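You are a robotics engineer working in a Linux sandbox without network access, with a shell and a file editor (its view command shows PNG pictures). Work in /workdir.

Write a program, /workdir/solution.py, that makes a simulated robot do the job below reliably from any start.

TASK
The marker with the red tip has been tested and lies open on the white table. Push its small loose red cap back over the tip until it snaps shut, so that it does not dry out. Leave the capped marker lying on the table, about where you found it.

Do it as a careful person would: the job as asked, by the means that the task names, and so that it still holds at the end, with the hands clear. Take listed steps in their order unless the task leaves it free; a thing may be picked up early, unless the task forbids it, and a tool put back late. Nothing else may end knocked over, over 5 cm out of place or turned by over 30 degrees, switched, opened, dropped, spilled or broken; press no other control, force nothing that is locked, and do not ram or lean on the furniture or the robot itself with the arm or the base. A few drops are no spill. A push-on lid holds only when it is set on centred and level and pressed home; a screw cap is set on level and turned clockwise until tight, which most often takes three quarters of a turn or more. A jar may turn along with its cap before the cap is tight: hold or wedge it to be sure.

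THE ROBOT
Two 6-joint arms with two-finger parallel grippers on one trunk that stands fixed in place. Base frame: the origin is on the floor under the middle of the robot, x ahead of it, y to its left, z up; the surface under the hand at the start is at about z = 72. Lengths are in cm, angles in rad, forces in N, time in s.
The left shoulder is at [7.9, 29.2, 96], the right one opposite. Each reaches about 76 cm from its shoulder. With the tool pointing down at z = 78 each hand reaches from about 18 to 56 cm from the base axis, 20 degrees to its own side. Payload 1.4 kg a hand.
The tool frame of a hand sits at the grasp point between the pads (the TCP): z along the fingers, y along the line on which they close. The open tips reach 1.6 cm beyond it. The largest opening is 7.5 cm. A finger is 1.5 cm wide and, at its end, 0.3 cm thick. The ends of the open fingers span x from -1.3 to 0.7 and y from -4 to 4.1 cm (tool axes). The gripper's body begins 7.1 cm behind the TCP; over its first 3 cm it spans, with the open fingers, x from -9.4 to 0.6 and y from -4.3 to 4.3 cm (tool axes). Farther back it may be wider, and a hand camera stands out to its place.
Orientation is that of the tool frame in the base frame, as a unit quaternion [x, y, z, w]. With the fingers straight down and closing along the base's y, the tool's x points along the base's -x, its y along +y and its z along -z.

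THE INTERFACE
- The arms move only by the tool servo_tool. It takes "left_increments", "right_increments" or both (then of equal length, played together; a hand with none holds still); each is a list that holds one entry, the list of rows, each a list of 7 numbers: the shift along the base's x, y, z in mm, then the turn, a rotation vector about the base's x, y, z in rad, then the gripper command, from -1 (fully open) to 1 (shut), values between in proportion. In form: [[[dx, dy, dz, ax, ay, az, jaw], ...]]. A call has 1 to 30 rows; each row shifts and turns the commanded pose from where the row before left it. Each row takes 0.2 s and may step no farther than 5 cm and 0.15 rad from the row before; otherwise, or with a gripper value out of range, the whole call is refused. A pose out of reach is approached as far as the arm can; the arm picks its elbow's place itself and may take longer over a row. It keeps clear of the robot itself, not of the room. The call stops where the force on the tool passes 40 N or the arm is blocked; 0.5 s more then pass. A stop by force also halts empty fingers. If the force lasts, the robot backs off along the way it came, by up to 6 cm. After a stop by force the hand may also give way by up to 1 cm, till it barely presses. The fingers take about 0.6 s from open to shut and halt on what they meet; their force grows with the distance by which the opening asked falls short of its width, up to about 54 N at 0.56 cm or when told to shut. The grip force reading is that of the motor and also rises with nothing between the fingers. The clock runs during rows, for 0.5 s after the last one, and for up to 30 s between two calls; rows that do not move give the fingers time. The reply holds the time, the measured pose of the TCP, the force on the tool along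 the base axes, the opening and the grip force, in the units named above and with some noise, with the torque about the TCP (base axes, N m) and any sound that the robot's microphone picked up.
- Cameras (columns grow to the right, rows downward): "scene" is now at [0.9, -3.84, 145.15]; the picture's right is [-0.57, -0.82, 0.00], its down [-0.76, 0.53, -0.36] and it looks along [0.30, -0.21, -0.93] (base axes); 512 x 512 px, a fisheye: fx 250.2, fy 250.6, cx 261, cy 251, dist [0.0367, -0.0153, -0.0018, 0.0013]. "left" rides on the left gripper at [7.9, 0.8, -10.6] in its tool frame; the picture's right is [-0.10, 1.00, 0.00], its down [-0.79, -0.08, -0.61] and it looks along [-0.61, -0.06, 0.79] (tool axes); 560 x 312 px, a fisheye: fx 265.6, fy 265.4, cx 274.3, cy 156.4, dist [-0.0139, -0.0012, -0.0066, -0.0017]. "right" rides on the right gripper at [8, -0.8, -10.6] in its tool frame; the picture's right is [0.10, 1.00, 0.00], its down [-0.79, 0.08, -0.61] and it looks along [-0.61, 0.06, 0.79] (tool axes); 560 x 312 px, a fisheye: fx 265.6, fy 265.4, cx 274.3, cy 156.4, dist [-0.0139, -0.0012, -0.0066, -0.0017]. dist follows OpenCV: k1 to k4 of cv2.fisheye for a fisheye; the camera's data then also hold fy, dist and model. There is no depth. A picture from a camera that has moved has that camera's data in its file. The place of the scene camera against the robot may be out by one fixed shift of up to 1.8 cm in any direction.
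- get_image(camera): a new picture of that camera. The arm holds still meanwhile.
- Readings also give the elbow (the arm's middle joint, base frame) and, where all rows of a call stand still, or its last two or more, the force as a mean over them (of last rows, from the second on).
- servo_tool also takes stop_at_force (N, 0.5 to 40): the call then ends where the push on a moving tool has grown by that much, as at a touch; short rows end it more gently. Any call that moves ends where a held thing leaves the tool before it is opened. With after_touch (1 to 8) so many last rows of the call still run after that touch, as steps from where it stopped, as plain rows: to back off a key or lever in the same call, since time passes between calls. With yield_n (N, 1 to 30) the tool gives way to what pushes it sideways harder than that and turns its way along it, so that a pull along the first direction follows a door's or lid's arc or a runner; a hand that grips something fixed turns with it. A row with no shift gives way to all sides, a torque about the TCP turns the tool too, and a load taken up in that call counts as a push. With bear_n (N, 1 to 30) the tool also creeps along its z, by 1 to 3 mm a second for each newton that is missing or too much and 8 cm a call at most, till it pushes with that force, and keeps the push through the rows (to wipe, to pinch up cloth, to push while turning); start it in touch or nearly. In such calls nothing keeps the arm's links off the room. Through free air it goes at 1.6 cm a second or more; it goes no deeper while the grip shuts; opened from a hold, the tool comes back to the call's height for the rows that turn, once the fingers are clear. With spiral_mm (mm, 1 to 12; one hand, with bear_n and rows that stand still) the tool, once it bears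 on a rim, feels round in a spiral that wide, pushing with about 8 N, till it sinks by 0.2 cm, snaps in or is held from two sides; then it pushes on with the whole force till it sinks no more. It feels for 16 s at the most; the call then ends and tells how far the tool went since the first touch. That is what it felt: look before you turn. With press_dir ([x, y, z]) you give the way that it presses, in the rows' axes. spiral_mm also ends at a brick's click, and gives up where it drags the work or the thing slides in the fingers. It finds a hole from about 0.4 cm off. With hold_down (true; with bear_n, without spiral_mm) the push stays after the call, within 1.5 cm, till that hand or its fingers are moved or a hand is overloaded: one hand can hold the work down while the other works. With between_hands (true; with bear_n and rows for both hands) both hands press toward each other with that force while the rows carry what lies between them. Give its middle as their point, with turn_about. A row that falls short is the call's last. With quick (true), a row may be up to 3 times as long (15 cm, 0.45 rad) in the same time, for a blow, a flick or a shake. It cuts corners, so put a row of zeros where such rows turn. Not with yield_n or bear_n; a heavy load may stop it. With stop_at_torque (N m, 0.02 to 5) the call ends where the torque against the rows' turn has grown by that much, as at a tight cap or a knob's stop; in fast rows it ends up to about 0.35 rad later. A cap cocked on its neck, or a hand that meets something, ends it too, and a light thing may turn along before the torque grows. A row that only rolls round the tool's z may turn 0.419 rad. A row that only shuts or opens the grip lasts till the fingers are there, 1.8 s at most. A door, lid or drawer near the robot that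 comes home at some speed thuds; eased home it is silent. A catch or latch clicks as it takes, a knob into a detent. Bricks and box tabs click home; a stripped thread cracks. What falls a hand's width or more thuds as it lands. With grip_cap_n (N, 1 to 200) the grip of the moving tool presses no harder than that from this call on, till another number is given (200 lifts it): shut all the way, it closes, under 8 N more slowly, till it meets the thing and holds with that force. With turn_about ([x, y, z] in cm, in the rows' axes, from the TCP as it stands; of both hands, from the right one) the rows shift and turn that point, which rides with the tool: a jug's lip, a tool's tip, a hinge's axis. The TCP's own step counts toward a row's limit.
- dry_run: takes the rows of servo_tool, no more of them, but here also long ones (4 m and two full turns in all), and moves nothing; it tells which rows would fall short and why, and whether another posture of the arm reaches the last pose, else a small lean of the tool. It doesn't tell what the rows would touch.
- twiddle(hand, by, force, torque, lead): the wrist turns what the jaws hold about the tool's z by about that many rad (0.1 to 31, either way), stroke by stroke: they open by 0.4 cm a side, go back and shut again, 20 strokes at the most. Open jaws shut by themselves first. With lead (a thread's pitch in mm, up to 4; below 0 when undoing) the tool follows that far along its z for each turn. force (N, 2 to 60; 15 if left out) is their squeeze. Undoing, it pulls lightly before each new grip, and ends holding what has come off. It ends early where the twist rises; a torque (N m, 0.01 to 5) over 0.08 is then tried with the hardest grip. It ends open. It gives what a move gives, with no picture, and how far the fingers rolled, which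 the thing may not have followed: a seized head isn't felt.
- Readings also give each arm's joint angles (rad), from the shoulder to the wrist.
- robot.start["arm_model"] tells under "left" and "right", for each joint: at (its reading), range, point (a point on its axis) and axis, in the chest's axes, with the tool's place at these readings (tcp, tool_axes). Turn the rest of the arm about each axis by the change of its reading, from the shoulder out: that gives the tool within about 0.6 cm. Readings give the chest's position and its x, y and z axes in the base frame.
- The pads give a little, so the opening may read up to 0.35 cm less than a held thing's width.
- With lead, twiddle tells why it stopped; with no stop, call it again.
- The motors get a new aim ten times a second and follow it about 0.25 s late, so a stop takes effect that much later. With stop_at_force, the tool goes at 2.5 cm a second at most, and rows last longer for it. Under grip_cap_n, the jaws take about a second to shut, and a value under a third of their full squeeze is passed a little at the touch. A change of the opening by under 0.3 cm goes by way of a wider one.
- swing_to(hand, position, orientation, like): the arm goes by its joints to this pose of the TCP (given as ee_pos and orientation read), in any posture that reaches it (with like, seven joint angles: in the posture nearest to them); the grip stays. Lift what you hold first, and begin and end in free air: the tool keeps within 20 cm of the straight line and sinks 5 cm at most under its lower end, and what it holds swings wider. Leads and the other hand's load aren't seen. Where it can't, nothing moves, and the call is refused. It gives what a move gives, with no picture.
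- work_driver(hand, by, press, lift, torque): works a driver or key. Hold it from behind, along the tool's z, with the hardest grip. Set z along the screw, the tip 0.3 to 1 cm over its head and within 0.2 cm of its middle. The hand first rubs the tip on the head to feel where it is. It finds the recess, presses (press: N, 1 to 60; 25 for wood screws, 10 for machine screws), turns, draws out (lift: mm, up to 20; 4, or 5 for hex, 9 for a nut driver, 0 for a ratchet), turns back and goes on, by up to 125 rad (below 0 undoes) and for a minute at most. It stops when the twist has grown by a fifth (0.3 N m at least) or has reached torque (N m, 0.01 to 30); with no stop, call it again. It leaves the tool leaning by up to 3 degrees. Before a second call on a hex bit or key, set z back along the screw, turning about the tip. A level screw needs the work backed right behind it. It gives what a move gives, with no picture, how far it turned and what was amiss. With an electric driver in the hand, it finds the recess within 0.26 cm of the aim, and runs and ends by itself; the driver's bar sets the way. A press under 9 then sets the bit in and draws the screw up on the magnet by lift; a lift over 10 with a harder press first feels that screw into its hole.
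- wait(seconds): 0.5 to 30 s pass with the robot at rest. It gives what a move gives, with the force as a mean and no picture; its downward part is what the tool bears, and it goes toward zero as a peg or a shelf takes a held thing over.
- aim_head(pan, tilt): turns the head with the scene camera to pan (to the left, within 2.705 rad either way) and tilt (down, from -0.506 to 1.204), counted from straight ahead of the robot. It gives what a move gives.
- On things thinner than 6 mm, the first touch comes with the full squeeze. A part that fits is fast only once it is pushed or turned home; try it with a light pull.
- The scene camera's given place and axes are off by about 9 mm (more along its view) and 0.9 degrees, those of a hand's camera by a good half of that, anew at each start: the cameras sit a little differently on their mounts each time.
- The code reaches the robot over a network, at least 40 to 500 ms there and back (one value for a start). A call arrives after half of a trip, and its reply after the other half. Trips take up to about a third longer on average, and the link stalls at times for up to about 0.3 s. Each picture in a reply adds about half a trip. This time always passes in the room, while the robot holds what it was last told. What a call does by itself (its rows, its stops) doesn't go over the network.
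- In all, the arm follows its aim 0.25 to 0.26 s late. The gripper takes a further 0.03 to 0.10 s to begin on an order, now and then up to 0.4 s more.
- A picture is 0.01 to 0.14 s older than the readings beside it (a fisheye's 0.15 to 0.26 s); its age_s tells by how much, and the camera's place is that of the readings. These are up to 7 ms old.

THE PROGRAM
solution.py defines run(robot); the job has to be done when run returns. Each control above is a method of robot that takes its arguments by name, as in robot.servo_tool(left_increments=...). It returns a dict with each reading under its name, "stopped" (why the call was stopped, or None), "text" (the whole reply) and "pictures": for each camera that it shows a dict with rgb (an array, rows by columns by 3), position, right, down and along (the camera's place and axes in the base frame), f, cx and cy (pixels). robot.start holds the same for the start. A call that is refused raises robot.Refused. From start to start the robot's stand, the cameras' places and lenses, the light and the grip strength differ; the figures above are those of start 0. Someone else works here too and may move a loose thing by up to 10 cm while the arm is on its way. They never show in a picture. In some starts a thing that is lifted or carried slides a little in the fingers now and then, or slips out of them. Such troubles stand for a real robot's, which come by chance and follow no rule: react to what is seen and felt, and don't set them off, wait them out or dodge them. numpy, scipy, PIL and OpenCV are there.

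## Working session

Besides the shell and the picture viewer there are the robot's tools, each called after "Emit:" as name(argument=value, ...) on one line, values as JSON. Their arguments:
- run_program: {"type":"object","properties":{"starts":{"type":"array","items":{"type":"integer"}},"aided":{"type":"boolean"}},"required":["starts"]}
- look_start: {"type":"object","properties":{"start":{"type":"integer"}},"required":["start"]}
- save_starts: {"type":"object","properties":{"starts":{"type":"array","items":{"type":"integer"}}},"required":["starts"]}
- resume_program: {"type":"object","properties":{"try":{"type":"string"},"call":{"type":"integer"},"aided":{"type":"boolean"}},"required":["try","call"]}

Start 0 reads:
clock: 0.0
left_ee_pos: [35.81, 16.32, 94.53]
left_orientation: [0.0, 1.0, 0.004, -0.003]
left_contact_force: [0.2, -0.3, -0.2]
left_moment: [0.0, -0.01, -0.01]
left_grip_width: 7.5
left_grip_force: 0.0
left_joint angles: [0.384, 0.384, 0.0, 1.503, 1.262, 1.578, 0.382]
left_elbow: [17.02, 25.49, 120.49]
right_ee_pos: [33.76, -20.35, 98.61]
right_orientation: [0.0, 1.0, 0.005, 0.0]
right_contact_force: [0.6, -0.3, 0.3]
right_moment: [-0.01, 0.01, -0.01]
right_grip_width: 7.5
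right_grip_force: 0.0
right_joint angles: [0.288, 0.241, 0.0, 1.531, 1.368, 1.562, 0.286]
right_elbow: [13.91, -27.68, 121.59]
chest position: [0.01, 0.03, 95.97]
chest axes: [[1.0, -0.0002, 0.0], [0.0002, 1.0, 0.0], [0.0, 0.0, 1.0]]
head pan, tilt: [-0.609, 1.201]
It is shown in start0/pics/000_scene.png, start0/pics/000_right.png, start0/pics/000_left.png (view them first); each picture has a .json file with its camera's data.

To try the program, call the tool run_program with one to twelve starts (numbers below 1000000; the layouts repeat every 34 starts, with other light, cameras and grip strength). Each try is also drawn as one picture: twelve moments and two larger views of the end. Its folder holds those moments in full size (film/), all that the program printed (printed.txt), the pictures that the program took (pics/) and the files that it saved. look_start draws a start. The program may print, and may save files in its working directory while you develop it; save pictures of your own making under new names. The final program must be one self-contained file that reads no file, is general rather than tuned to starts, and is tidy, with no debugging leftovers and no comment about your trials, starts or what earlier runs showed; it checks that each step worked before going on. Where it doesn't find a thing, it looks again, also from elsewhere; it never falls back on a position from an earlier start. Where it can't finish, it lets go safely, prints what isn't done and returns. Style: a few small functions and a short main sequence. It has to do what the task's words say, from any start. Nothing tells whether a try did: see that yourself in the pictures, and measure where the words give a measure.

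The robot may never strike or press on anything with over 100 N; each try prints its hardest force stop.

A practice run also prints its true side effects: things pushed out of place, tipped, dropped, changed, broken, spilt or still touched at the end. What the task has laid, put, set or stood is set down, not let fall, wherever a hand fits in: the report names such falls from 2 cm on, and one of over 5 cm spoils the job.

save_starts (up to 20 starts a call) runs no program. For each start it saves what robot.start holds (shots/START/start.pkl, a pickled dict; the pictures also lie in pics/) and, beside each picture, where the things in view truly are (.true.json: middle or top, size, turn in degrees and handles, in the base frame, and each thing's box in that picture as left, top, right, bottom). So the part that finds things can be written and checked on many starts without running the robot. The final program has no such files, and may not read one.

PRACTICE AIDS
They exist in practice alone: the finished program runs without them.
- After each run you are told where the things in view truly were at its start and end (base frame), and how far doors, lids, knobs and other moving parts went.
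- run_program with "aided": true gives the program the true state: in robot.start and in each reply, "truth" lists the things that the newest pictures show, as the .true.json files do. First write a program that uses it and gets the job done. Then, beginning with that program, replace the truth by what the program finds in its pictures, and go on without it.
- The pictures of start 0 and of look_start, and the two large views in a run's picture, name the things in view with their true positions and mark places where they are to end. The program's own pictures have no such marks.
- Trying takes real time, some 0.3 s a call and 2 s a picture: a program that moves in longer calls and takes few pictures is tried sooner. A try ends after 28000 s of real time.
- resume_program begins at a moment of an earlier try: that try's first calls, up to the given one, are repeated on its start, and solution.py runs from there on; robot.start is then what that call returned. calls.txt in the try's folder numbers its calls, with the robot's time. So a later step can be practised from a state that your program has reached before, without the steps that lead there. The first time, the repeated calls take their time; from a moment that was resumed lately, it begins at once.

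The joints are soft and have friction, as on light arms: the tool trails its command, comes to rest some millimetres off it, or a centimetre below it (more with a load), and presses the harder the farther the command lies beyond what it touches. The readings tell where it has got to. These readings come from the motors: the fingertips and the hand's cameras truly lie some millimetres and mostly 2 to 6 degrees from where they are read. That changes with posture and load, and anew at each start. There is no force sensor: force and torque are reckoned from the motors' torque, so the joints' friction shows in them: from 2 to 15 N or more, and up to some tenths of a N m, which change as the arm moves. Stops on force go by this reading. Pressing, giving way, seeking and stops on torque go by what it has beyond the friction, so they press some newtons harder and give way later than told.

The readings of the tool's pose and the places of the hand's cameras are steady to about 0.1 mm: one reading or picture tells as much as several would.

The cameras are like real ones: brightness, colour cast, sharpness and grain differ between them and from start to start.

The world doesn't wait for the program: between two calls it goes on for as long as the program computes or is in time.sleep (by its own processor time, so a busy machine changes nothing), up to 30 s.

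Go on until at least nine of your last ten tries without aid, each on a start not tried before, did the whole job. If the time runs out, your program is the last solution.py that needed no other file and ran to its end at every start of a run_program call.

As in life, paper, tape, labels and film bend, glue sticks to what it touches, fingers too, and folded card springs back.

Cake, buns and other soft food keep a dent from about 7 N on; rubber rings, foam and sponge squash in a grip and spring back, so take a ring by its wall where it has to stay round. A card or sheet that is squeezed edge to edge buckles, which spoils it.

```bash
cd /workdir; ls -laR . | head -50; cat start0/pics/*.json; nproc; python3 -V
```

```text
.:
total 16
drwxr-xr-x  4 agent agent 4096 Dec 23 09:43 .
drwxr-xr-x 22 root  root  4096 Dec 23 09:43 ..
drwxr-xr-x  2 agent agent 4096 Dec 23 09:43 pics
drwxr-xr-x  3 agent agent 4096 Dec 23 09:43 start0

./pics:
total 8
drwxr-xr-x 2 agent agent 4096 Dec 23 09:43 .
drwxr-xr-x 4 agent agent 4096 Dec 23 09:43 ..

./start0:
total 12
drwxr-xr-x 3 agent agent 4096 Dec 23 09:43 .
drwxr-xr-x 4 agent agent 4096 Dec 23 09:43 ..
drwxr-xr-x 2 agent agent 4096 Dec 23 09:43 pics

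./start0/pics:
total 788
drwxr-xr-x 2 agent agent   4096 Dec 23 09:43 .
drwxr-xr-x 3 agent agent   4096 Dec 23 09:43 ..
-rw-r--r-- 1 agent agent    276 Jan  1  1970 000_left.json
-rw-r--r-- 1 agent agent 234990 Jan  1  1970 000_left.png
-rw-r--r-- 1 agent agent    273 Jan  1  1970 000_right.json
-rw-r--r-- 1 agent agent 258318 Jan  1  1970 000_right.png
-rw-r--r-- 1 agent agent    271 Jan  1  1970 000_scene.json
-rw-r--r-- 1 agent agent 284985 Jan  1  1970 000_scene.png
{"position": [27.86, 16.89, 105.21], "right": [0.0977, 0.9951, 0.0082], "down": [0.7905, -0.0826, 0.6069], "along": [0.6045, -0.0528, -0.7948], "f": 265.6, "cx": 274.3, "cy": 156.4, "fy": 265.4, "dist": [-0.0139, -0.0012, -0.0066, -0.0017], "model": "fisheye", "age_s": 0.185}{"position": [25.79, -21.25, 109.07], "right": [-0.0984, 0.9951, 0.0094], "down": [0.7862, 0.072, 0.6137], "along": [0.61, 0.0677, -0.7895], "f": 265.6, "cx": 274.3, "cy": 156.4, "fy": 265.4, "dist": [-0.0139, -0.0012, -0.0066, -0.0017], "model": "fisheye", "age_s": 0.216}{"position": [0.9, -3.84, 145.15], "right": [-0.5726, -0.8199, 0.0], "down": [-0.7641, 0.5337, -0.3624], "along": [0.2971, -0.2075, -0.932], "f": 250.2, "cx": 261.0, "cy": 251.0, "fy": 250.6, "dist": [0.0367, -0.0153, -0.0018, 0.0013], "model": "fisheye", "age_s": 0.179}2
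Python 3.13.15
```

View /workdir/start0/pics/000_scene.png

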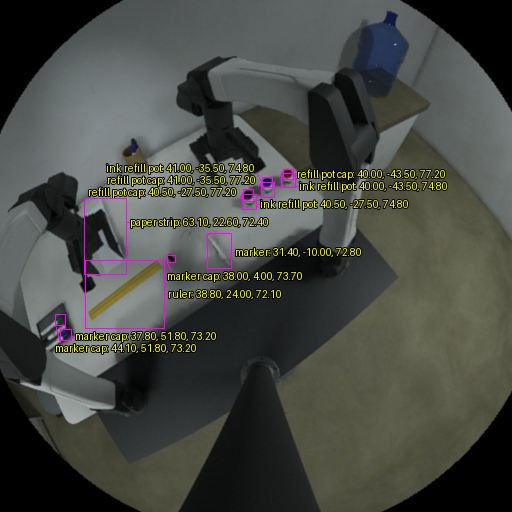

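View /workdir/start0/pics/000_right.png

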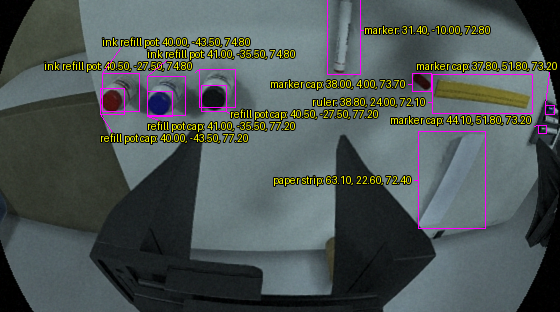

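View /workdir/start0/pics/000_left.png

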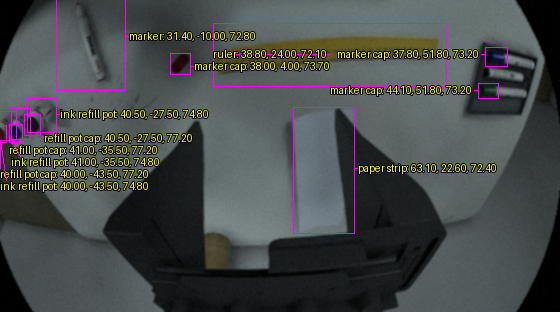

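Emit:
save_starts(starts=[0,1,2,3,4,5,6,7,8,9,10,11,12,13,14,15,16,17,18,19])

```text
shots/0: start.pkl, pics/000_scene.true.json, pics/000_right.true.json, pics/000_left.true.json
shots/1: start.pkl, pics/000_scene.true.json, pics/000_right.true.json, pics/000_left.true.json
shots/2: start.pkl, pics/000_scene.true.json, pics/000_right.true.json, pics/000_left.true.json
shots/3: start.pkl, pics/000_scene.true.json, pics/000_right.true.json, pics/000_left.true.json
shots/4: start.pkl, pics/000_scene.true.json, pics/000_right.true.json, pics/000_left.true.json
shots/5: start.pkl, pics/000_scene.true.json, pics/000_right.true.json, pics/000_left.true.json
shots/6: start.pkl, pics/000_scene.true.json, pics/000_right.true.json, pics/000_left.true.json
shots/7: start.pkl, pics/000_scene.true.json, pics/000_right.true.json, pics/000_left.true.json
shots/8: start.pkl, pics/000_scene.true.json, pics/000_right.true.json, pics/000_left.true.json
shots/9: start.pkl, pics/000_scene.true.json, pics/000_right.true.json, pics/000_left.true.json
shots/10: start.pkl, pics/000_scene.true.json, pics/000_right.true.json, pics/000_left.true.json
shots/11: start.pkl, pics/000_scene.true.json, pics/000_right.true.json, pics/000_left.true.json
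shots/12: start.pkl, pics/000_scene.true.json, pics/000_right.true.json, pics/000_left.true.json
shots/13: start.pkl, pics/000_scene.true.json, pics/000_right.true.json, pics/000_left.true.json
shots/14: start.pkl, pics/000_scene.true.json, pics/000_right.true.json, pics/000_left.true.json
shots/15: start.pkl, pics/000_scene.true.json, pics/000_right.true.json, pics/000_left.true.json
shots/16: start.pkl, pics/000_scene.true.json, pics/000_right.true.json, pics/000_left.true.json
shots/17: start.pkl, pics/000_scene.true.json, pics/000_right.true.json, pics/000_left.true.json
shots/18: start.pkl, pics/000_scene.true.json, pics/000_right.true.json, pics/000_left.true.json
shots/19: start.pkl, pics/000_scene.true.json, pics/000_right.true.json, pics/000_left.true.json
```

```bash
cd /workdir; ls -R shots/0; cat shots/0/pics/000_scene.true.json; python3 -c "
import pickle
s=pickle.load(open('shots/0/start.pkl','rb'))
for k,v in s.items():
    if k=='pictures':
        for c,p in v.items(): print(c,{a:(b if a!='rgb' else b.shape) for a,b in p.items()})
    else: print(k,repr(v))
"
```

```text
shots/0:
pics
start.pkl

shots/0/pics:
000_left.json
000_left.png
000_left.true.json
000_right.json
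000_right.png
000_right.true.json
000_scene.json
000_scene.png
000_scene.true.json
{"time_s": 0.0, "things": [{"name": "marker", "centre": [31.4, -10.0, 72.8], "size": [1.6, 1.6, 13.2], "yaw": -90.0, "tilt": 90, "foot_top_z": [72.0, 73.6], "box": [207, 233, 231, 268]}, {"name": "refill pot cap", "centre": [40.5, -27.5, 77.2], "size": [3.2, 3.2, 1.3], "yaw": -2.0, "tilt": 0, "foot_top_z": [76.5, 77.9], "box": [243, 189, 253, 201]}, {"name": "ruler", "centre": [38.8, 24.0, 72.1], "size": [31.2, 3.4, 0.3], "yaw": -88.0, "tilt": 0, "foot_top_z": [72.0, 72.3], "box": [85, 260, 164, 328]}, {"name": "marker cap", "centre": [38.0, 4.0, 73.7], "size": [1.7, 1.7, 3.4], "yaw": -90.0, "tilt": 0, "foot_top_z": [72.0, 75.4], "box": [167, 255, 175, 262]}, {"name": "ink refill pot", "centre": [40.5, -27.5, 74.8], "size": [4.4, 4.4, 5.6], "yaw": -2.0, "tilt": 0, "foot_top_z": [72.0, 77.6], "box": [242, 194, 256, 209]}, {"name": "refill pot cap", "centre": [41.0, -35.5, 77.2], "size": [3.2, 3.2, 1.3], "yaw": -16.0, "tilt": 0, "foot_top_z": [76.5, 77.9], "box": [262, 177, 272, 187]}, {"name": "ink refill pot", "centre": [41.0, -35.5, 74.8], "size": [4.4, 4.4, 5.6], "yaw": -16.0, "tilt": 0, "foot_top_z": [72.0, 77.6], "box": [261, 182, 274, 197]}, {"name": "refill pot cap", "centre": [40.0, -43.5, 77.2], "size": [3.2, 3.2, 1.3], "yaw": -32.0, "tilt": 0, "foot_top_z": [76.5, 77.9], "box": [283, 169, 293, 179]}, {"name": "ink refill pot", "centre": [40.0, -43.5, 74.8], "size": [4.4, 4.4, 5.6], "yaw": -32.0, "tilt": 0, "foot_top_z": [72.0, 77.6], "box": [281, 173, 295, 187]}, {"name": "paper strip", "centre": [63.1, 22.6, 72.4], "corners": [[78.0, 18.2, 73.3], [77.9, 27.6, 72.0], [48.2, 27.2, 72.0], [48.3, 17.9, 73.8]], "top_z": 73.8, "own_corners": [[48.2, 27.2, 72.0], [48.3, 17.9, 73.8], [78.0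, 18.2, 73.3], [77.9, 27.6, 72.0]], "lies_open": 1.0, "box": [84, 198, 126, 274]}, {"name": "marker cap", "centre": [37.8, 51.8, 73.2], "size": [1.7, 1.7, 3.4], "yaw": 178.0, "tilt": 90, "foot_top_z": [72.1, 74.2], "box": [60, 329, 71, 340]}, {"name": "marker cap", "centre": [44.1, 51.8, 73.2], "size": [1.7, 1.7, 3.4], "yaw": 2.0, "tilt": 90, "foot_top_z": [72.1, 74.2], "box": [55, 314, 65, 325]}]}stopped None
text 'clock: 0.0\nleft_ee_pos: [35.81, 16.32, 94.53]\nleft_orientation: [0.0, 1.0, 0.004, -0.003]\nleft_contact_force: [0.2, -0.3, -0.2]\nleft_moment: [0.0, -0.01, -0.01]\nleft_grip_width: 7.5\nleft_grip_force: 0.0\nleft_joint angles: [0.384, 0.384, 0.0, 1.503, 1.262, 1.578, 0.382]\nleft_elbow: [17.02, 25.49, 120.49]\nright_ee_pos: [33.76, -20.35, 98.61]\nright_orientation: [0.0, 1.0, 0.005, 0.0]\nright_contact_force: [0.6, -0.3, 0.3]\nright_moment: [-0.01, 0.01, -0.01]\nright_grip_width: 7.5\nright_grip_force: 0.0\nright_joint angles: [0.288, 0.241, 0.0, 1.531, 1.368, 1.562, 0.286]\nright_elbow: [13.91, -27.68, 121.59]\nchest position: [0.01, 0.03, 95.97]\nchest axes: [[1.0, -0.0002, 0.0], [0.0002, 1.0, 0.0], [0.0, 0.0, 1.0]]\nhead pan, tilt: [-0.609, 1.201]'
clock 0.0
left_ee_pos [35.81, 16.32, 94.53]
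left_orientation [0.0, 1.0, 0.004, -0.003]
left_contact_force [0.2, -0.3, -0.2]
left_moment [0.0, -0.01, -0.01]
left_grip_width 7.5
left_grip_force 0.0
left_joint angles [0.384, 0.384, 0.0, 1.503, 1.262, 1.578, 0.382]
left_elbow [17.02, 25.49, 120.49]
right_ee_pos [33.76, -20.35, 98.61]
right_orientation [0.0, 1.0, 0.005, 0.0]
right_contact_force [0.6, -0.3, 0.3]
right_moment [-0.01, 0.01, -0.01]
right_grip_width 7.5
right_grip_force 0.0
right_joint angles [0.288, 0.241, 0.0, 1.531, 1.368, 1.562, 0.286]
right_elbow [13.91, -27.68, 121.59]
chest position [0.01, 0.03, 95.97]
chest axes [[1.0, -0.0002, 0.0], [0.0002, 1.0, 0.0], [0.0, 0.0, 1.0]]
head pan, tilt [-0.609, 1.201]
scene {'position': array([  0.9 ,  -3.84, 145.15]), 'right': array([-0.5726, -0.8199,  0.    ]), 'down': array([-0.7641,  0.5337, -0.3624]), 'along': array([ 0.2971, -0.2075, -0.932 ]), 'f': 250.2, 'cx': 261.0, 'cy': 251.0, 'fy': 250.6, 'dist': array([ 0.0367, -0.0153, -0.0018,  0.0013]), 'model': 'fisheye', 'age_s': 0.179, 'rgb': (512, 512, 3)}
right {'position': array([ 25.79, -21.25, 109.07]), 'right': array([-0.0984,  0.9951,  0.0094]), 'down': array([0.7862, 0.072 , 0.6137]), 'along': array([ 0.61  ,  0.0677, -0.7895]), 'f': 265.6, 'cx': 274.3, 'cy': 156.4, 'fy': 265.4, 'dist': array([-0.0139, -0.0012, -0.0066, -0.0017]), 'model': 'fisheye', 'age_s': 0.216, 'rgb': (312, 560, 3)}
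left {'position': array([ 27.86,  16.89, 105.21]), 'right': array([0.0977, 0.9951, 0.0082]), 'down': array([ 0.7905, -0.0826,  0.6069]), 'along': array([ 0.6045, -0.0528, -0.7948]), 'f': 265.6, 'cx': 274.3, 'cy': 156.4, 'fy': 265.4, 'dist': array([-0.0139, -0.0012, -0.0066, -0.0017]), 'model': 'fisheye', 'age_s': 0.185, 'rgb': (312, 560, 3)}
arm_model {'left': {'at': [0.38327, 0.38467, 0.0, 1.50325, 1.2624, 1.57743, 0.38293], 'range': [[-2.58309, 3.01942], [-1.53589, 2.05949], [0.0, 0.0], [0.03491, 3.05433], [-1.53589, 1.53589], [0.03491, 3.10669], [-2.05949, 2.05949]], 'point': [[6.0, 30.0, -4.09], [7.85, 29.25, 0.0], [7.85, 29.25, 0.0], [17.04, 25.55, 24.47], [40.37, 16.14, 22.53], [43.97, 14.69, 15.09], [40.29, 16.2, 11.6]], 'axis': [[0.0, 0.0, -1.0], [0.3739, 0.9275, 0.0], [0.0, 0.0, 0.0], [0.3739, 0.9275, 0.0], [0.3739, 0.9275, 0.0], [0.9274, -0.3739, -0.0088], [0.0057, -0.0094, 0.9999]], 'slides': [False, False, False, False, False, False, False], 'tcp': [35.81, 16.33, -1.47], 'tool_axes': [[-1.0, 0.0003, 0.0057], [0.0004, 1.0, 0.0094], [-0.0057, 0.0094, -0.9999]]}, 'right': {'at': [0.28728, 0.24051, 0.0, 1.52996, 1.36764, 1.56172, 0.28641], 'range': [[-2.58309, 3.01942], [-1.53589, 2.05949], [0.0, 0.0], [0.03491, 3.05433], [-1.53589, 1.53589], [0.03491, 3.10669], [-2.05949, 2.05949]], 'point': [[6.0, -30.0, -4.09], [7.92, -29.43, 0.0], [7.92, -29.43, 0.0], [13.95, -27.65, 25.64], [38.12, -20.51, 26.67], [41.93, -19.38, 19.28], [38.14, -20.47, 15.74]], 'axis': [[0.0, 0.0, 1.0], [-0.2834, 0.959, 0.0], [0.0, 0.0, 0.0], [-0.2834, 0.959, 0.0], [-0.2834, 0.959, 0.0], [-0.959, -0.2834, -0.0035], [0.0008, 0.0097, -1.0]], 'slides': [False, False, False, False, False, False, False], 'tcp': [33.76, -20.34, 2.63], 'tool_axes': [[-1.0, -0.0009, -0.0008], [-0.0009, 1.0, 0.0097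], [0.0008, 0.0097, -1.0]]}}
```

Emit:
save_starts(starts=[20,21,22,23,24,25,26,27,28,29,30,31,32,33])

```text
shots/20: start.pkl, pics/000_scene.true.json, pics/000_right.true.json, pics/000_left.true.json
shots/21: start.pkl, pics/000_scene.true.json, pics/000_right.true.json, pics/000_left.true.json
shots/22: start.pkl, pics/000_scene.true.json, pics/000_right.true.json, pics/000_left.true.json
shots/23: start.pkl, pics/000_scene.true.json, pics/000_right.true.json, pics/000_left.true.json
shots/24: start.pkl, pics/000_scene.true.json, pics/000_right.true.json, pics/000_left.true.json
shots/25: start.pkl, pics/000_scene.true.json, pics/000_right.true.json, pics/000_left.true.json
shots/26: start.pkl, pics/000_scene.true.json, pics/000_right.true.json, pics/000_left.true.json
shots/27: start.pkl, pics/000_scene.true.json, pics/000_right.true.json, pics/000_left.true.json
shots/28: start.pkl, pics/000_scene.true.json, pics/000_right.true.json, pics/000_left.true.json
shots/29: start.pkl, pics/000_scene.true.json, pics/000_right.true.json, pics/000_left.true.json
shots/30: start.pkl, pics/000_scene.true.json, pics/000_right.true.json, pics/000_left.true.json
shots/31: start.pkl, pics/000_scene.true.json, pics/000_right.true.json, pics/000_left.true.json
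shots/32: start.pkl, pics/000_scene.true.json, pics/000_right.true.json, pics/000_left.true.json
shots/33: start.pkl, pics/000_scene.true.json, pics/000_right.true.json, pics/000_left.true.json
```

```bash
cd /workdir; cat > summ.py <<'E'
import pickle,json,numpy as np
from PIL import Image
for i in range(34):
    s=pickle.load(open(f'shots/{i}/start.pkl','rb'))
    th={}
    for c in ['scene','left','right']:
        for t in json.load(open(f'shots/{i}/pics/000_{c}.true.json'))['things']:
            th[(t['name'],tuple(t['centre']))]=t
    print(i,'L',s['left_ee_pos'],'R',s['right_ee_pos'],s['head pan, tilt'], s['chest position'])
    for k,t in th.items():
        if t['name'] in('marker',) or (t['name']=='marker cap'): print('    ',t['name'],t['centre'],t['size'],t['yaw'],t['tilt'],t['foot_top_z'])
    print('     others',[(t['name'],t['centre'][:2]) for t in th.values() if t['name'] not in('marker','marker cap','refill pot cap')])
ims=[pickle.load(open(f'shots/{i}/start.pkl','rb'))['pictures']['scene']['rgb'] for i in range(34)]
for k in range(3):
    sub=ims[k*12:k*12+12]
    while len(sub)<12: sub.append(sub[0]*0)
    Image.fromarray(np.vstack([np.hstack(sub[r*4:r*4+4]) for r in range(3)])).save(f'pics/sheet{k}.png')
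E
python3 summ.py
```

```text
0 L [35.81, 16.32, 94.53] R [33.76, -20.35, 98.61] [-0.609, 1.201] [0.01, 0.03, 95.97]
     marker [31.4, -10.0, 72.8] [1.6, 1.6, 13.2] -90.0 90 [72.0, 73.6]
     marker cap [38.0, 4.0, 73.7] [1.7, 1.7, 3.4] -90.0 0 [72.0, 75.4]
     marker cap [37.8, 51.8, 73.2] [1.7, 1.7, 3.4] 178.0 90 [72.1, 74.2]
     marker cap [44.1, 51.8, 73.2] [1.7, 1.7, 3.4] 2.0 90 [72.1, 74.2]
     others [('ruler', [38.8, 24.0]), ('ink refill pot', [40.5, -27.5]), ('ink refill pot', [41.0, -35.5]), ('ink refill pot', [40.0, -43.5]), ('paper strip', [63.1, 22.6])]
1 L [30.96, 12.61, 100.45] R [38.71, -18.4, 91.07] [-0.023, 1.201] [-0.01, -0.01, 96.01]
     marker [36.4, -10.0, 72.8] [1.6, 1.6, 13.2] -90.0 90 [72.0, 73.6]
     marker cap [43.0, 4.0, 73.7] [1.7, 1.7, 3.4] -90.0 0 [72.0, 75.4]
     others [('ink refill pot', [45.5, -27.5]), ('ink refill pot', [46.0, -35.5]), ('ink refill pot', [45.0, -43.5]), ('ruler', [43.8, 24.0])]
2 L [26.84, 5.39, 97.77] R [33.65, -20.45, 91.01] [-0.97, 1.201] [0.01, 0.01, 96.02]
     marker [36.4, -15.0, 72.8] [1.6, 1.6, 13.2] -90.0 90 [72.0, 73.6]
     marker cap [43.0, -1.0, 73.7] [1.7, 1.7, 3.4] -90.0 0 [72.0, 75.4]
     others [('ink refill pot', [45.5, -32.5]), ('ink refill pot', [46.0, -40.5]), ('ruler', [43.8, 19.0]), ('ink refill pot', [45.0, -48.5])]
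3 L [30.67, 13.47, 101.07] R [34.73, -18.64, 94.23] [-0.103, 0.958] [0.02, 0.0, 96.01]
     marker [41.4, -10.0, 72.8] [1.6, 1.6, 13.2] -90.0 90 [72.0, 73.6]
     marker cap [48.0, 4.0, 73.7] [1.7, 1.7, 3.4] -90.0 0 [72.0, 75.4]
     others [('ink refill pot', [50.5, -27.5]), ('ink refill pot', [51.0, -35.5]), ('ink refill pot', [50.0, -43.5]), ('ruler', [48.8, 24.0])]
4 L [37.16, 13.4, 91.11] R [29.49, -15.5, 100.62] [-0.192, 1.201] [-0.01, -0.01, 96.0]
     marker [31.4, -10.0, 72.8] [1.6, 1.6, 13.2] -90.0 90 [72.0, 73.6]
     marker cap [38.0, 4.0, 73.7] [1.7, 1.7, 3.4] -90.0 0 [72.0, 75.4]
     marker cap [37.8, 51.8, 73.2] [1.7, 1.7, 3.4] 178.0 90 [72.1, 74.2]
     marker cap [44.1, 51.8, 73.2] [1.7, 1.7, 3.4] 2.0 90 [72.1, 74.2]
     others [('ruler', [38.8, 24.0]), ('ink refill pot', [40.5, -27.5]), ('paper strip', [63.1, 22.6]), ('ink refill pot', [41.0, -35.5]), ('ink refill pot', [40.0, -43.5])]
5 L [31.56, 11.28, 95.16] R [35.0, -18.17, 95.62] [0.023, 0.798] [0.01, 0.0, 96.01]
     marker [36.4, -10.0, 72.8] [1.6, 1.6, 13.2] -90.0 90 [72.0, 73.6]
     marker cap [43.0, 4.0, 73.7] [1.7, 1.7, 3.4] -90.0 0 [72.0, 75.4]
     others [('ink refill pot', [45.5, -27.5]), ('ruler', [43.8, 24.0]), ('ink refill pot', [46.0, -35.5]), ('ink refill pot', [45.0, -43.5]), ('paper strip', [68.1, 22.6])]
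6 L [32.12, 8.53, 91.12] R [29.07, -16.42, 101.78] [-0.922, 1.201] [-0.01, 0.0, 95.99]
     marker [36.4, -15.0, 72.8] [1.6, 1.6, 13.2] -90.0 90 [72.0, 73.6]
     marker cap [43.0, -1.0, 73.7] [1.7, 1.7, 3.4] -90.0 0 [72.0, 75.4]
     marker cap [42.8, 46.8, 73.2] [1.7, 1.7, 3.4] 178.0 90 [72.1, 74.2]
     others [('ruler', [43.8, 19.0]), ('ink refill pot', [45.5, -32.5]), ('ink refill pot', [46.0, -40.5]), ('paper strip', [68.1, 17.6])]
7 L [26.17, 7.46, 99.32] R [30.07, -14.37, 97.69] [-0.072, 1.201] [-0.01, -0.02, 96.02]
     marker [41.4, -10.0, 72.8] [1.6, 1.6, 13.2] -90.0 90 [72.0, 73.6]
     marker cap [48.0, 4.0, 73.7] [1.7, 1.7, 3.4] -90.0 0 [72.0, 75.4]
     others [('ink refill pot', [50.5, -27.5]), ('ink refill pot', [51.0, -35.5]), ('ruler', [48.8, 24.0]), ('ink refill pot', [50.0, -43.5])]
8 L [32.2, 8.36, 91.15] R [28.57, -17.13, 102.22] [0.363, 0.82] [-0.0, 0.01, 96.0]
     marker [31.4, -10.0, 72.8] [1.6, 1.6, 13.2] -90.0 90 [72.0, 73.6]
     marker cap [38.0, 4.0, 73.7] [1.7, 1.7, 3.4] -90.0 0 [72.0, 75.4]
     others [('ruler', [38.8, 24.0]), ('ink refill pot', [40.5, -27.5]), ('ink refill pot', [41.0, -35.5]), ('paper strip', [63.1, 22.6]), ('ink refill pot', [40.0, -43.5])]
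9 L [31.0, 12.46, 97.76] R [30.86, -12.82, 100.63] [0.14, 0.817] [-0.01, -0.0, 96.0]
     marker [36.4, -10.0, 72.8] [1.6, 1.6, 13.2] -90.0 90 [72.0, 73.6]
     marker cap [43.0, 4.0, 73.7] [1.7, 1.7, 3.4] -90.0 0 [72.0, 75.4]
     others [('ruler', [43.8, 24.0]), ('ink refill pot', [45.5, -27.5]), ('ink refill pot', [46.0, -35.5]), ('ink refill pot', [45.0, -43.5])]
10 L [32.97, 5.69, 91.06] R [31.74, -23.34, 95.74] [-0.499, 1.201] [-0.0, 0.02, 95.98]
     marker [36.4, -15.0, 72.8] [1.6, 1.6, 13.2] -90.0 90 [72.0, 73.6]
     marker cap [43.0, -1.0, 73.7] [1.7, 1.7, 3.4] -90.0 0 [72.0, 75.4]
     others [('ruler', [43.8, 19.0]), ('ink refill pot', [45.5, -32.5]), ('ink refill pot', [46.0, -40.5]), ('ink refill pot', [45.0, -48.5]), ('paper strip', [68.1, 17.6])]
11 L [30.37, 14.11, 96.94] R [30.67, -13.08, 96.95] [0.23, 1.07] [0.0, -0.01, 96.01]
     marker [41.4, -10.0, 72.8] [1.6, 1.6, 13.2] -90.0 90 [72.0, 73.6]
     marker cap [48.0, 4.0, 73.7] [1.7, 1.7, 3.4] -90.0 0 [72.0, 75.4]
     others [('ruler', [48.8, 24.0]), ('ink refill pot', [50.5, -27.5]), ('ink refill pot', [51.0, -35.5]), ('ink refill pot', [50.0, -43.5])]
12 L [31.32, 11.87, 97.91] R [33.08, -21.48, 91.0] [0.257, 1.063] [-0.01, 0.01, 95.99]
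     marker [31.4, -10.0, 72.8] [1.6, 1.6, 13.2] -90.0 90 [72.0, 73.6]
     marker cap [38.0, 4.0, 73.7] [1.7, 1.7, 3.4] -90.0 0 [72.0, 75.4]
     others [('ink refill pot', [40.5, -27.5]), ('ink refill pot', [41.0, -35.5]), ('ink refill pot', [40.0, -43.5]), ('ruler', [38.8, 24.0]), ('paper strip', [63.1, 22.6])]
13 L [31.6, 11.2, 98.57] R [39.07, -24.19, 91.01] [0.073, 1.084] [-0.0, -0.0, 95.99]
     marker [36.4, -10.0, 72.8] [1.6, 1.6, 13.2] -90.0 90 [72.0, 73.6]
     marker cap [43.0, 4.0, 73.7] [1.7, 1.7, 3.4] -90.0 0 [72.0, 75.4]
     others [('ink refill pot', [45.5, -27.5]), ('ink refill pot', [46.0, -35.5]), ('ink refill pot', [45.0, -43.5]), ('ruler', [43.8, 24.0])]
14 L [32.41, 6.61, 94.67] R [34.9, -28.64, 98.56] [-0.049, 1.169] [0.0, -0.02, 95.98]
     marker [36.4, -15.0, 72.8] [1.6, 1.6, 13.2] -90.0 90 [72.0, 73.6]
     marker cap [43.0, -1.0, 73.7] [1.7, 1.7, 3.4] -90.0 0 [72.0, 75.4]
     others [('ink refill pot', [45.5, -32.5]), ('ruler', [43.8, 19.0]), ('ink refill pot', [46.0, -40.5]), ('ink refill pot', [45.0, -48.5]), ('paper strip', [68.1, 17.6])]
15 L [32.11, 8.59, 93.58] R [34.01, -20.01, 97.62] [0.618, 1.201] [0.0, -0.01, 96.02]
     marker [41.4, -10.0, 72.8] [1.6, 1.6, 13.2] -90.0 90 [72.0, 73.6]
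     marker cap [48.0, 4.0, 73.7] [1.7, 1.7, 3.4] -90.0 0 [72.0, 75.4]
     others [('ink refill pot', [50.5, -27.5]), ('ruler', [48.8, 24.0]), ('ink refill pot', [51.0, -35.5]), ('ink refill pot', [50.0, -43.5])]
16 L [30.85, 13.2, 97.11] R [29.42, -15.91, 98.28] [-0.635, 1.154] [0.0, -0.01, 95.99]
     marker [31.4, -10.0, 72.8] [1.6, 1.6, 13.2] -90.0 90 [72.0, 73.6]
     marker cap [38.0, 4.0, 73.7] [1.7, 1.7, 3.4] -90.0 0 [72.0, 75.4]
     marker cap [37.8, 51.8, 73.2] [1.7, 1.7, 3.4] 178.0 90 [72.1, 74.2]
     others [('ruler', [38.8, 24.0]), ('ink refill pot', [40.5, -27.5]), ('ink refill pot', [41.0, -35.5]), ('ink refill pot', [40.0, -43.5]), ('paper strip', [63.1, 22.6])]
17 L [31.75, 10.04, 93.58] R [29.95, -14.73, 98.34] [-0.405, 0.96] [-0.02, -0.0, 96.0]
     marker [36.4, -10.0, 72.8] [1.6, 1.6, 13.2] -90.0 90 [72.0, 73.6]
     marker cap [43.0, 4.0, 73.7] [1.7, 1.7, 3.4] -90.0 0 [72.0, 75.4]
     others [('ruler', [43.8, 24.0]), ('ink refill pot', [45.5, -27.5]), ('ink refill pot', [46.0, -35.5]), ('ink refill pot', [45.0, -43.5]), ('paper strip', [68.1, 22.6])]
18 L [32.77, 5.57, 91.19] R [31.34, -23.9, 98.39] [-0.525, 1.201] [0.01, 0.02, 96.0]
     marker [36.4, -15.0, 72.8] [1.6, 1.6, 13.2] -90.0 90 [72.0, 73.6]
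     marker cap [43.0, -1.0, 73.7] [1.7, 1.7, 3.4] -90.0 0 [72.0, 75.4]
     others [('ruler', [43.8, 19.0]), ('ink refill pot', [45.5, -32.5]), ('ink refill pot', [46.0, -40.5]), ('ink refill pot', [45.0, -48.5]), ('paper strip', [68.1, 17.6])]
19 L [37.33, 12.95, 91.1] R [29.6, -15.2, 99.14] [-0.787, 1.201] [0.01, -0.01, 95.99]
     marker [41.4, -10.0, 72.8] [1.6, 1.6, 13.2] -90.0 90 [72.0, 73.6]
     marker cap [48.0, 4.0, 73.7] [1.7, 1.7, 3.4] -90.0 0 [72.0, 75.4]
     marker cap [47.8, 51.8, 73.2] [1.7, 1.7, 3.4] 178.0 90 [72.1, 74.2]
     others [('ruler', [48.8, 24.0]), ('ink refill pot', [50.5, -27.5]), ('ink refill pot', [51.0, -35.5]), ('paper strip', [73.1, 22.6]), ('ink refill pot', [50.0, -43.5])]
20 L [37.0, 13.54, 91.11] R [30.82, -12.98, 100.47] [-0.278, 1.201] [0.0, -0.02, 96.0]
     marker [31.4, -10.0, 72.8] [1.6, 1.6, 13.2] -90.0 90 [72.0, 73.6]
     marker cap [38.0, 4.0, 73.7] [1.7, 1.7, 3.4] -90.0 0 [72.0, 75.4]
     marker cap [37.8, 51.8, 73.2] [1.7, 1.7, 3.4] 178.0 90 [72.1, 74.2]
     marker cap [44.1, 51.8, 73.2] [1.7, 1.7, 3.4] 2.0 90 [72.1, 74.2]
     others [('ruler', [38.8, 24.0]), ('ink refill pot', [40.5, -27.5]), ('paper strip', [63.1, 22.6]), ('ink refill pot', [41.0, -35.5]), ('ink refill pot', [40.0, -43.5])]
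21 L [37.07, 13.88, 91.11] R [35.24, -17.46, 95.11] [0.67, 0.894] [0.01, -0.01, 96.01]
     marker [36.4, -10.0, 72.8] [1.6, 1.6, 13.2] -90.0 90 [72.0, 73.6]
     marker cap [43.0, 4.0, 73.7] [1.7, 1.7, 3.4] -90.0 0 [72.0, 75.4]
     marker cap [42.8, 51.8, 73.2] [1.7, 1.7, 3.4] 178.0 90 [72.1, 74.2]
     marker cap [49.1, 51.8, 73.2] [1.7, 1.7, 3.4] 2.0 90 [72.1, 74.2]
     others [('ruler', [43.8, 24.0]), ('ink refill pot', [45.5, -27.5]), ('ink refill pot', [46.0, -35.5]), ('ink refill pot', [45.0, -43.5]), ('paper strip', [68.1, 22.6])]
22 L [26.23, 7.22, 98.95] R [39.0, -21.96, 91.07] [-0.803, 1.045] [0.0, 0.0, 96.0]
     marker [36.4, -15.0, 72.8] [1.6, 1.6, 13.2] -90.0 90 [72.0, 73.6]
     marker cap [43.0, -1.0, 73.7] [1.7, 1.7, 3.4] -90.0 0 [72.0, 75.4]
     others [('ink refill pot', [45.5, -32.5]), ('ink refill pot', [46.0, -40.5]), ('ink refill pot', [45.0, -48.5]), ('ruler', [43.8, 19.0])]
23 L [25.9, 8.01, 97.98] R [33.55, -20.74, 98.77] [-0.059, 1.201] [-0.01, 0.01, 95.99]
     marker [41.4, -10.0, 72.8] [1.6, 1.6, 13.2] -90.0 90 [72.0, 73.6]
     marker cap [48.0, 4.0, 73.7] [1.7, 1.7, 3.4] -90.0 0 [72.0, 75.4]
     others [('ink refill pot', [50.5, -27.5]), ('ink refill pot', [51.0, -35.5]), ('ink refill pot', [50.0, -43.5]), ('ruler', [48.8, 24.0])]
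24 L [25.97, 8.74, 100.77] R [38.44, -19.8, 91.05] [-0.143, 0.988] [-0.02, 0.01, 96.01]
     marker [31.4, -10.0, 72.8] [1.6, 1.6, 13.2] -90.0 90 [72.0, 73.6]
     marker cap [38.0, 4.0, 73.7] [1.7, 1.7, 3.4] -90.0 0 [72.0, 75.4]
     others [('ink refill pot', [40.5, -27.5]), ('ink refill pot', [41.0, -35.5]), ('ink refill pot', [40.0, -43.5]), ('ruler', [38.8, 24.0])]
25 L [25.84, 9.09, 100.3] R [33.75, -20.06, 93.44] [0.543, 1.15] [-0.02, 0.01, 96.02]
     marker [36.4, -10.0, 72.8] [1.6, 1.6, 13.2] -90.0 90 [72.0, 73.6]
     marker cap [43.0, 4.0, 73.7] [1.7, 1.7, 3.4] -90.0 0 [72.0, 75.4]
     others [('ink refill pot', [45.5, -27.5]), ('ink refill pot', [46.0, -35.5]), ('ink refill pot', [45.0, -43.5]), ('ruler', [43.8, 24.0])]
26 L [26.81, 5.46, 97.49] R [28.33, -17.61, 101.35] [0.447, 1.133] [-0.0, -0.02, 96.01]
     marker [36.4, -15.0, 72.8] [1.6, 1.6, 13.2] -90.0 90 [72.0, 73.6]
     marker cap [43.0, -1.0, 73.7] [1.7, 1.7, 3.4] -90.0 0 [72.0, 75.4]
     others [('ruler', [43.8, 19.0]), ('ink refill pot', [45.5, -32.5]), ('ink refill pot', [46.0, -40.5]), ('ink refill pot', [45.0, -48.5])]
27 L [31.89, 10.15, 93.34] R [30.11, -14.3, 97.27] [0.297, 1.201] [-0.0, 0.0, 96.0]
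     marker [41.4, -10.0, 72.8] [1.6, 1.6, 13.2] -90.0 90 [72.0, 73.6]
     marker cap [48.0, 4.0, 73.7] [1.7, 1.7, 3.4] -90.0 0 [72.0, 75.4]
     others [('ruler', [48.8, 24.0]), ('ink refill pot', [50.5, -27.5]), ('ink refill pot', [51.0, -35.5]), ('ink refill pot', [50.0, -43.5])]
28 L [36.69, 14.83, 94.33] R [36.71, -23.24, 93.59] [0.073, 1.201] [0.0, -0.01, 96.0]
     marker [36.4, -10.0, 72.8] [1.6, 1.6, 13.2] -90.0 90 [72.0, 73.6]
     marker cap [43.0, 4.0, 73.7] [1.7, 1.7, 3.4] -90.0 0 [72.0, 75.4]
     marker cap [42.8, 51.8, 73.2] [1.7, 1.7, 3.4] 178.0 90 [72.1, 74.2]
     marker cap [49.1, 51.8, 73.2] [1.7, 1.7, 3.4] 2.0 90 [72.1, 74.2]
     others [('ink refill pot', [45.5, -27.5]), ('ink refill pot', [46.0, -35.5]), ('ruler', [43.8, 24.0]), ('ink refill pot', [45.0, -43.5]), ('paper strip', [68.1, 22.6])]
29 L [26.4, 6.41, 98.66] R [32.91, -21.79, 94.07] [-0.579, 1.103] [-0.02, -0.02, 96.01]
     marker [36.4, -15.0, 72.8] [1.6, 1.6, 13.2] -90.0 90 [72.0, 73.6]
     marker cap [43.0, -1.0, 73.7] [1.7, 1.7, 3.4] -90.0 0 [72.0, 75.4]
     others [('ink refill pot', [45.5, -32.5]), ('ink refill pot', [46.0, -40.5]), ('ruler', [43.8, 19.0]), ('ink refill pot', [45.0, -48.5])]
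30 L [36.59, 14.96, 94.22] R [28.99, -16.42, 100.99] [-0.763, 0.787] [-0.0, 0.01, 96.0]
     marker [41.4, -10.0, 72.8] [1.6, 1.6, 13.2] -90.0 90 [72.0, 73.6]
     marker cap [48.0, 4.0, 73.7] [1.7, 1.7, 3.4] -90.0 0 [72.0, 75.4]
     marker cap [47.8, 51.8, 73.2] [1.7, 1.7, 3.4] 178.0 90 [72.1, 74.2]
     others [('ruler', [48.8, 24.0]), ('ink refill pot', [50.5, -27.5]), ('ink refill pot', [51.0, -35.5]), ('paper strip', [73.1, 22.6]), ('ink refill pot', [50.0, -43.5])]
31 L [26.26, 7.17, 99.11] R [28.94, -16.43, 100.12] [0.267, 0.885] [-0.01, 0.0, 96.0]
     marker [41.4, -10.0, 72.8] [1.6, 1.6, 13.2] -90.0 90 [72.0, 73.6]
     marker cap [48.0, 4.0, 73.7] [1.7, 1.7, 3.4] -90.0 0 [72.0, 75.4]
     others [('ink refill pot', [50.5, -27.5]), ('ruler', [48.8, 24.0]), ('ink refill pot', [51.0, -35.5]), ('ink refill pot', [50.0, -43.5])]
32 L [26.52, 6.76, 100.47] R [35.68, -17.02, 91.17] [-0.178, 1.201] [-0.01, -0.0, 96.01]
     marker [41.4, -10.0, 72.8] [1.6, 1.6, 13.2] -90.0 90 [72.0, 73.6]
     marker cap [48.0, 4.0, 73.7] [1.7, 1.7, 3.4] -90.0 0 [72.0, 75.4]
     others [('ink refill pot', [50.5, -27.5]), ('ink refill pot', [51.0, -35.5]), ('ink refill pot', [50.0, -43.5]), ('ruler', [48.8, 24.0])]
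33 L [36.55, 14.86, 94.3] R [31.01, -12.46, 96.8] [-0.351, 1.201] [-0.01, -0.01, 96.01]
     marker [41.4, -10.0, 72.8] [1.6, 1.6, 13.2] -90.0 90 [72.0, 73.6]
     marker cap [48.0, 4.0, 73.7] [1.7, 1.7, 3.4] -90.0 0 [72.0, 75.4]
     marker cap [47.8, 51.8, 73.2] [1.7, 1.7, 3.4] 178.0 90 [72.1, 74.2]
     others [('ruler', [48.8, 24.0]), ('ink refill pot', [50.5, -27.5]), ('ink refill pot', [51.0, -35.5]), ('ink refill pot', [50.0, -43.5]), ('paper strip', [73.1, 22.6])]
```

View /workdir/pics/sheet0.png

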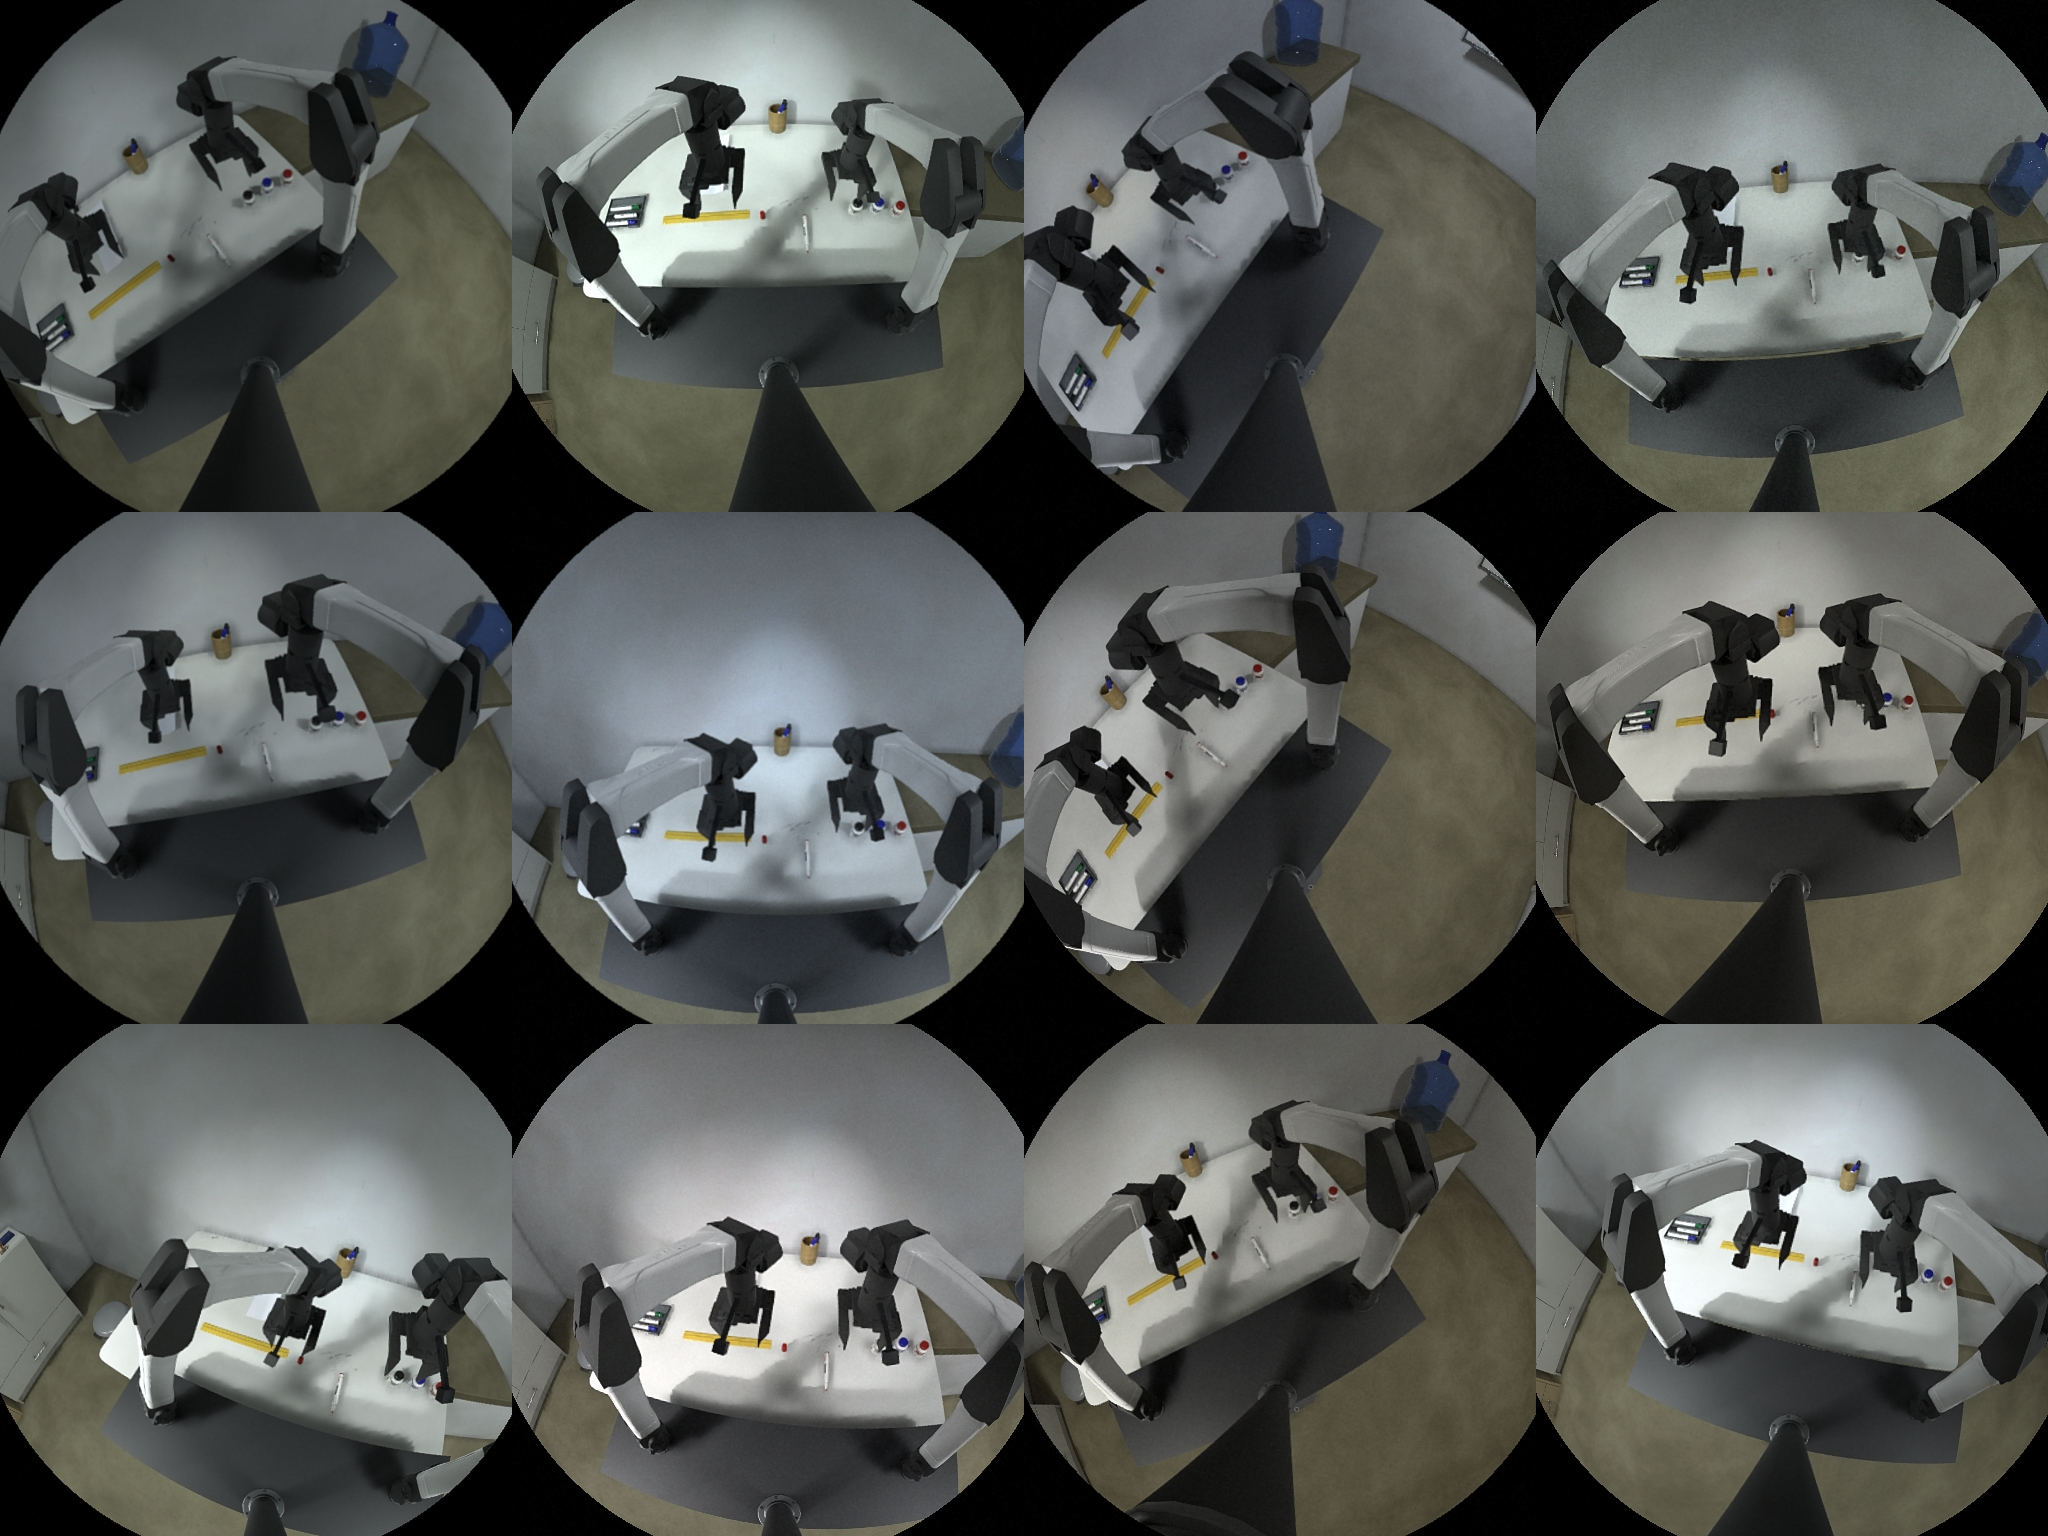

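```bash
cd /workdir; cat > lib0.py <<'E'
import numpy as np, cv2, pickle
from scipy.spatial.transform import Rotation as Rot
DOWN=np.array([[-1.,0,0],[0,1,0],[0,0,-1]])
class Arms:
    def __init__(s,robot):
        s.r=robot; s.last=robot.start; s.jaw={'left':-1,'right':-1}; s.log=[]
    def pose(s,h):
        return np.array(s.last[h+'_ee_pos']),Rot.from_quat(s.last[h+'_orientation']).as_matrix()
    def rows(s,h,rows,**kw):
        s.last=s.r.servo_tool(**{h+'_increments':[[list(map(float,x)) for x in rows]]},**kw)
        s.log.append({k:v for k,v in s.last.items()})
        return s.last
    def move(s,h,p,R=None,jaw=None,step=3.0,**kw):
        p0,R0=s.pose(h)
        if R is None:R=R0
        if jaw is not None:s.jaw[h]=jaw
        d=np.array(p)-p0; a=Rot.from_matrix(R@R0.T).as_rotvec()
        n=int(max(1,np.ceil(np.linalg.norm(d)/step),np.ceil(np.linalg.norm(a)/0.13)))
        r=s.rows(h,[[*(d*10/n),*(a/n),s.jaw[h]]]*n,**kw)
        p1,R1=s.pose(h)
        print(h,'to',np.round(p,2),'err',np.round(p1-p,2),np.round(Rot.from_matrix(R1@R.T).as_rotvec(degrees=True),1),'F',r[h+'_contact_force'],'w',r[h+'_grip_width'],r['stopped'],list(r['pictures']),r['clock'])
        return r
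E
cat lib0.py > solution.py; cat >> solution.py <<'E'
def run(robot):
    A=Arms(robot)
    T={}
    for t in robot.start['truth']['things'] if isinstance(robot.start['truth'],dict) else robot.start['truth']:
        print(t)
        if t['name']=='marker':m=np.array(t['centre'])
        if t['name']=='marker cap' and t['tilt']==0:c=np.array(t['centre'])
    r=robot.aim_head(pan=0,tilt=1.0); print(r['text'],list(r['pictures']))
    r=A.move('left',c+[0,0,12],DOWN); print(r['text'])
    A.move('left',c+[0,0,12],DOWN)
    robot.get_image(camera='left')
    A.move('left',c+[4,0,7],DOWN)
    robot.get_image(camera='left')
    A.move('left',c+[0,0,5],DOWN)
    robot.get_image(camera='left')
    A.move('left',c+[0,20,15],DOWN)
    A.move('right',m+[0,0,12],DOWN)
    robot.get_image(camera='right')
    A.move('right',m+[6,0,6],DOWN)
    robot.get_image(camera='right')
    A.move('right',m+[0,0,4],DOWN)
    r=robot.get_image(camera='right'); print(r['text'],r.keys())
    robot.get_image(camera='scene')
E
```

```text
(no output)
```

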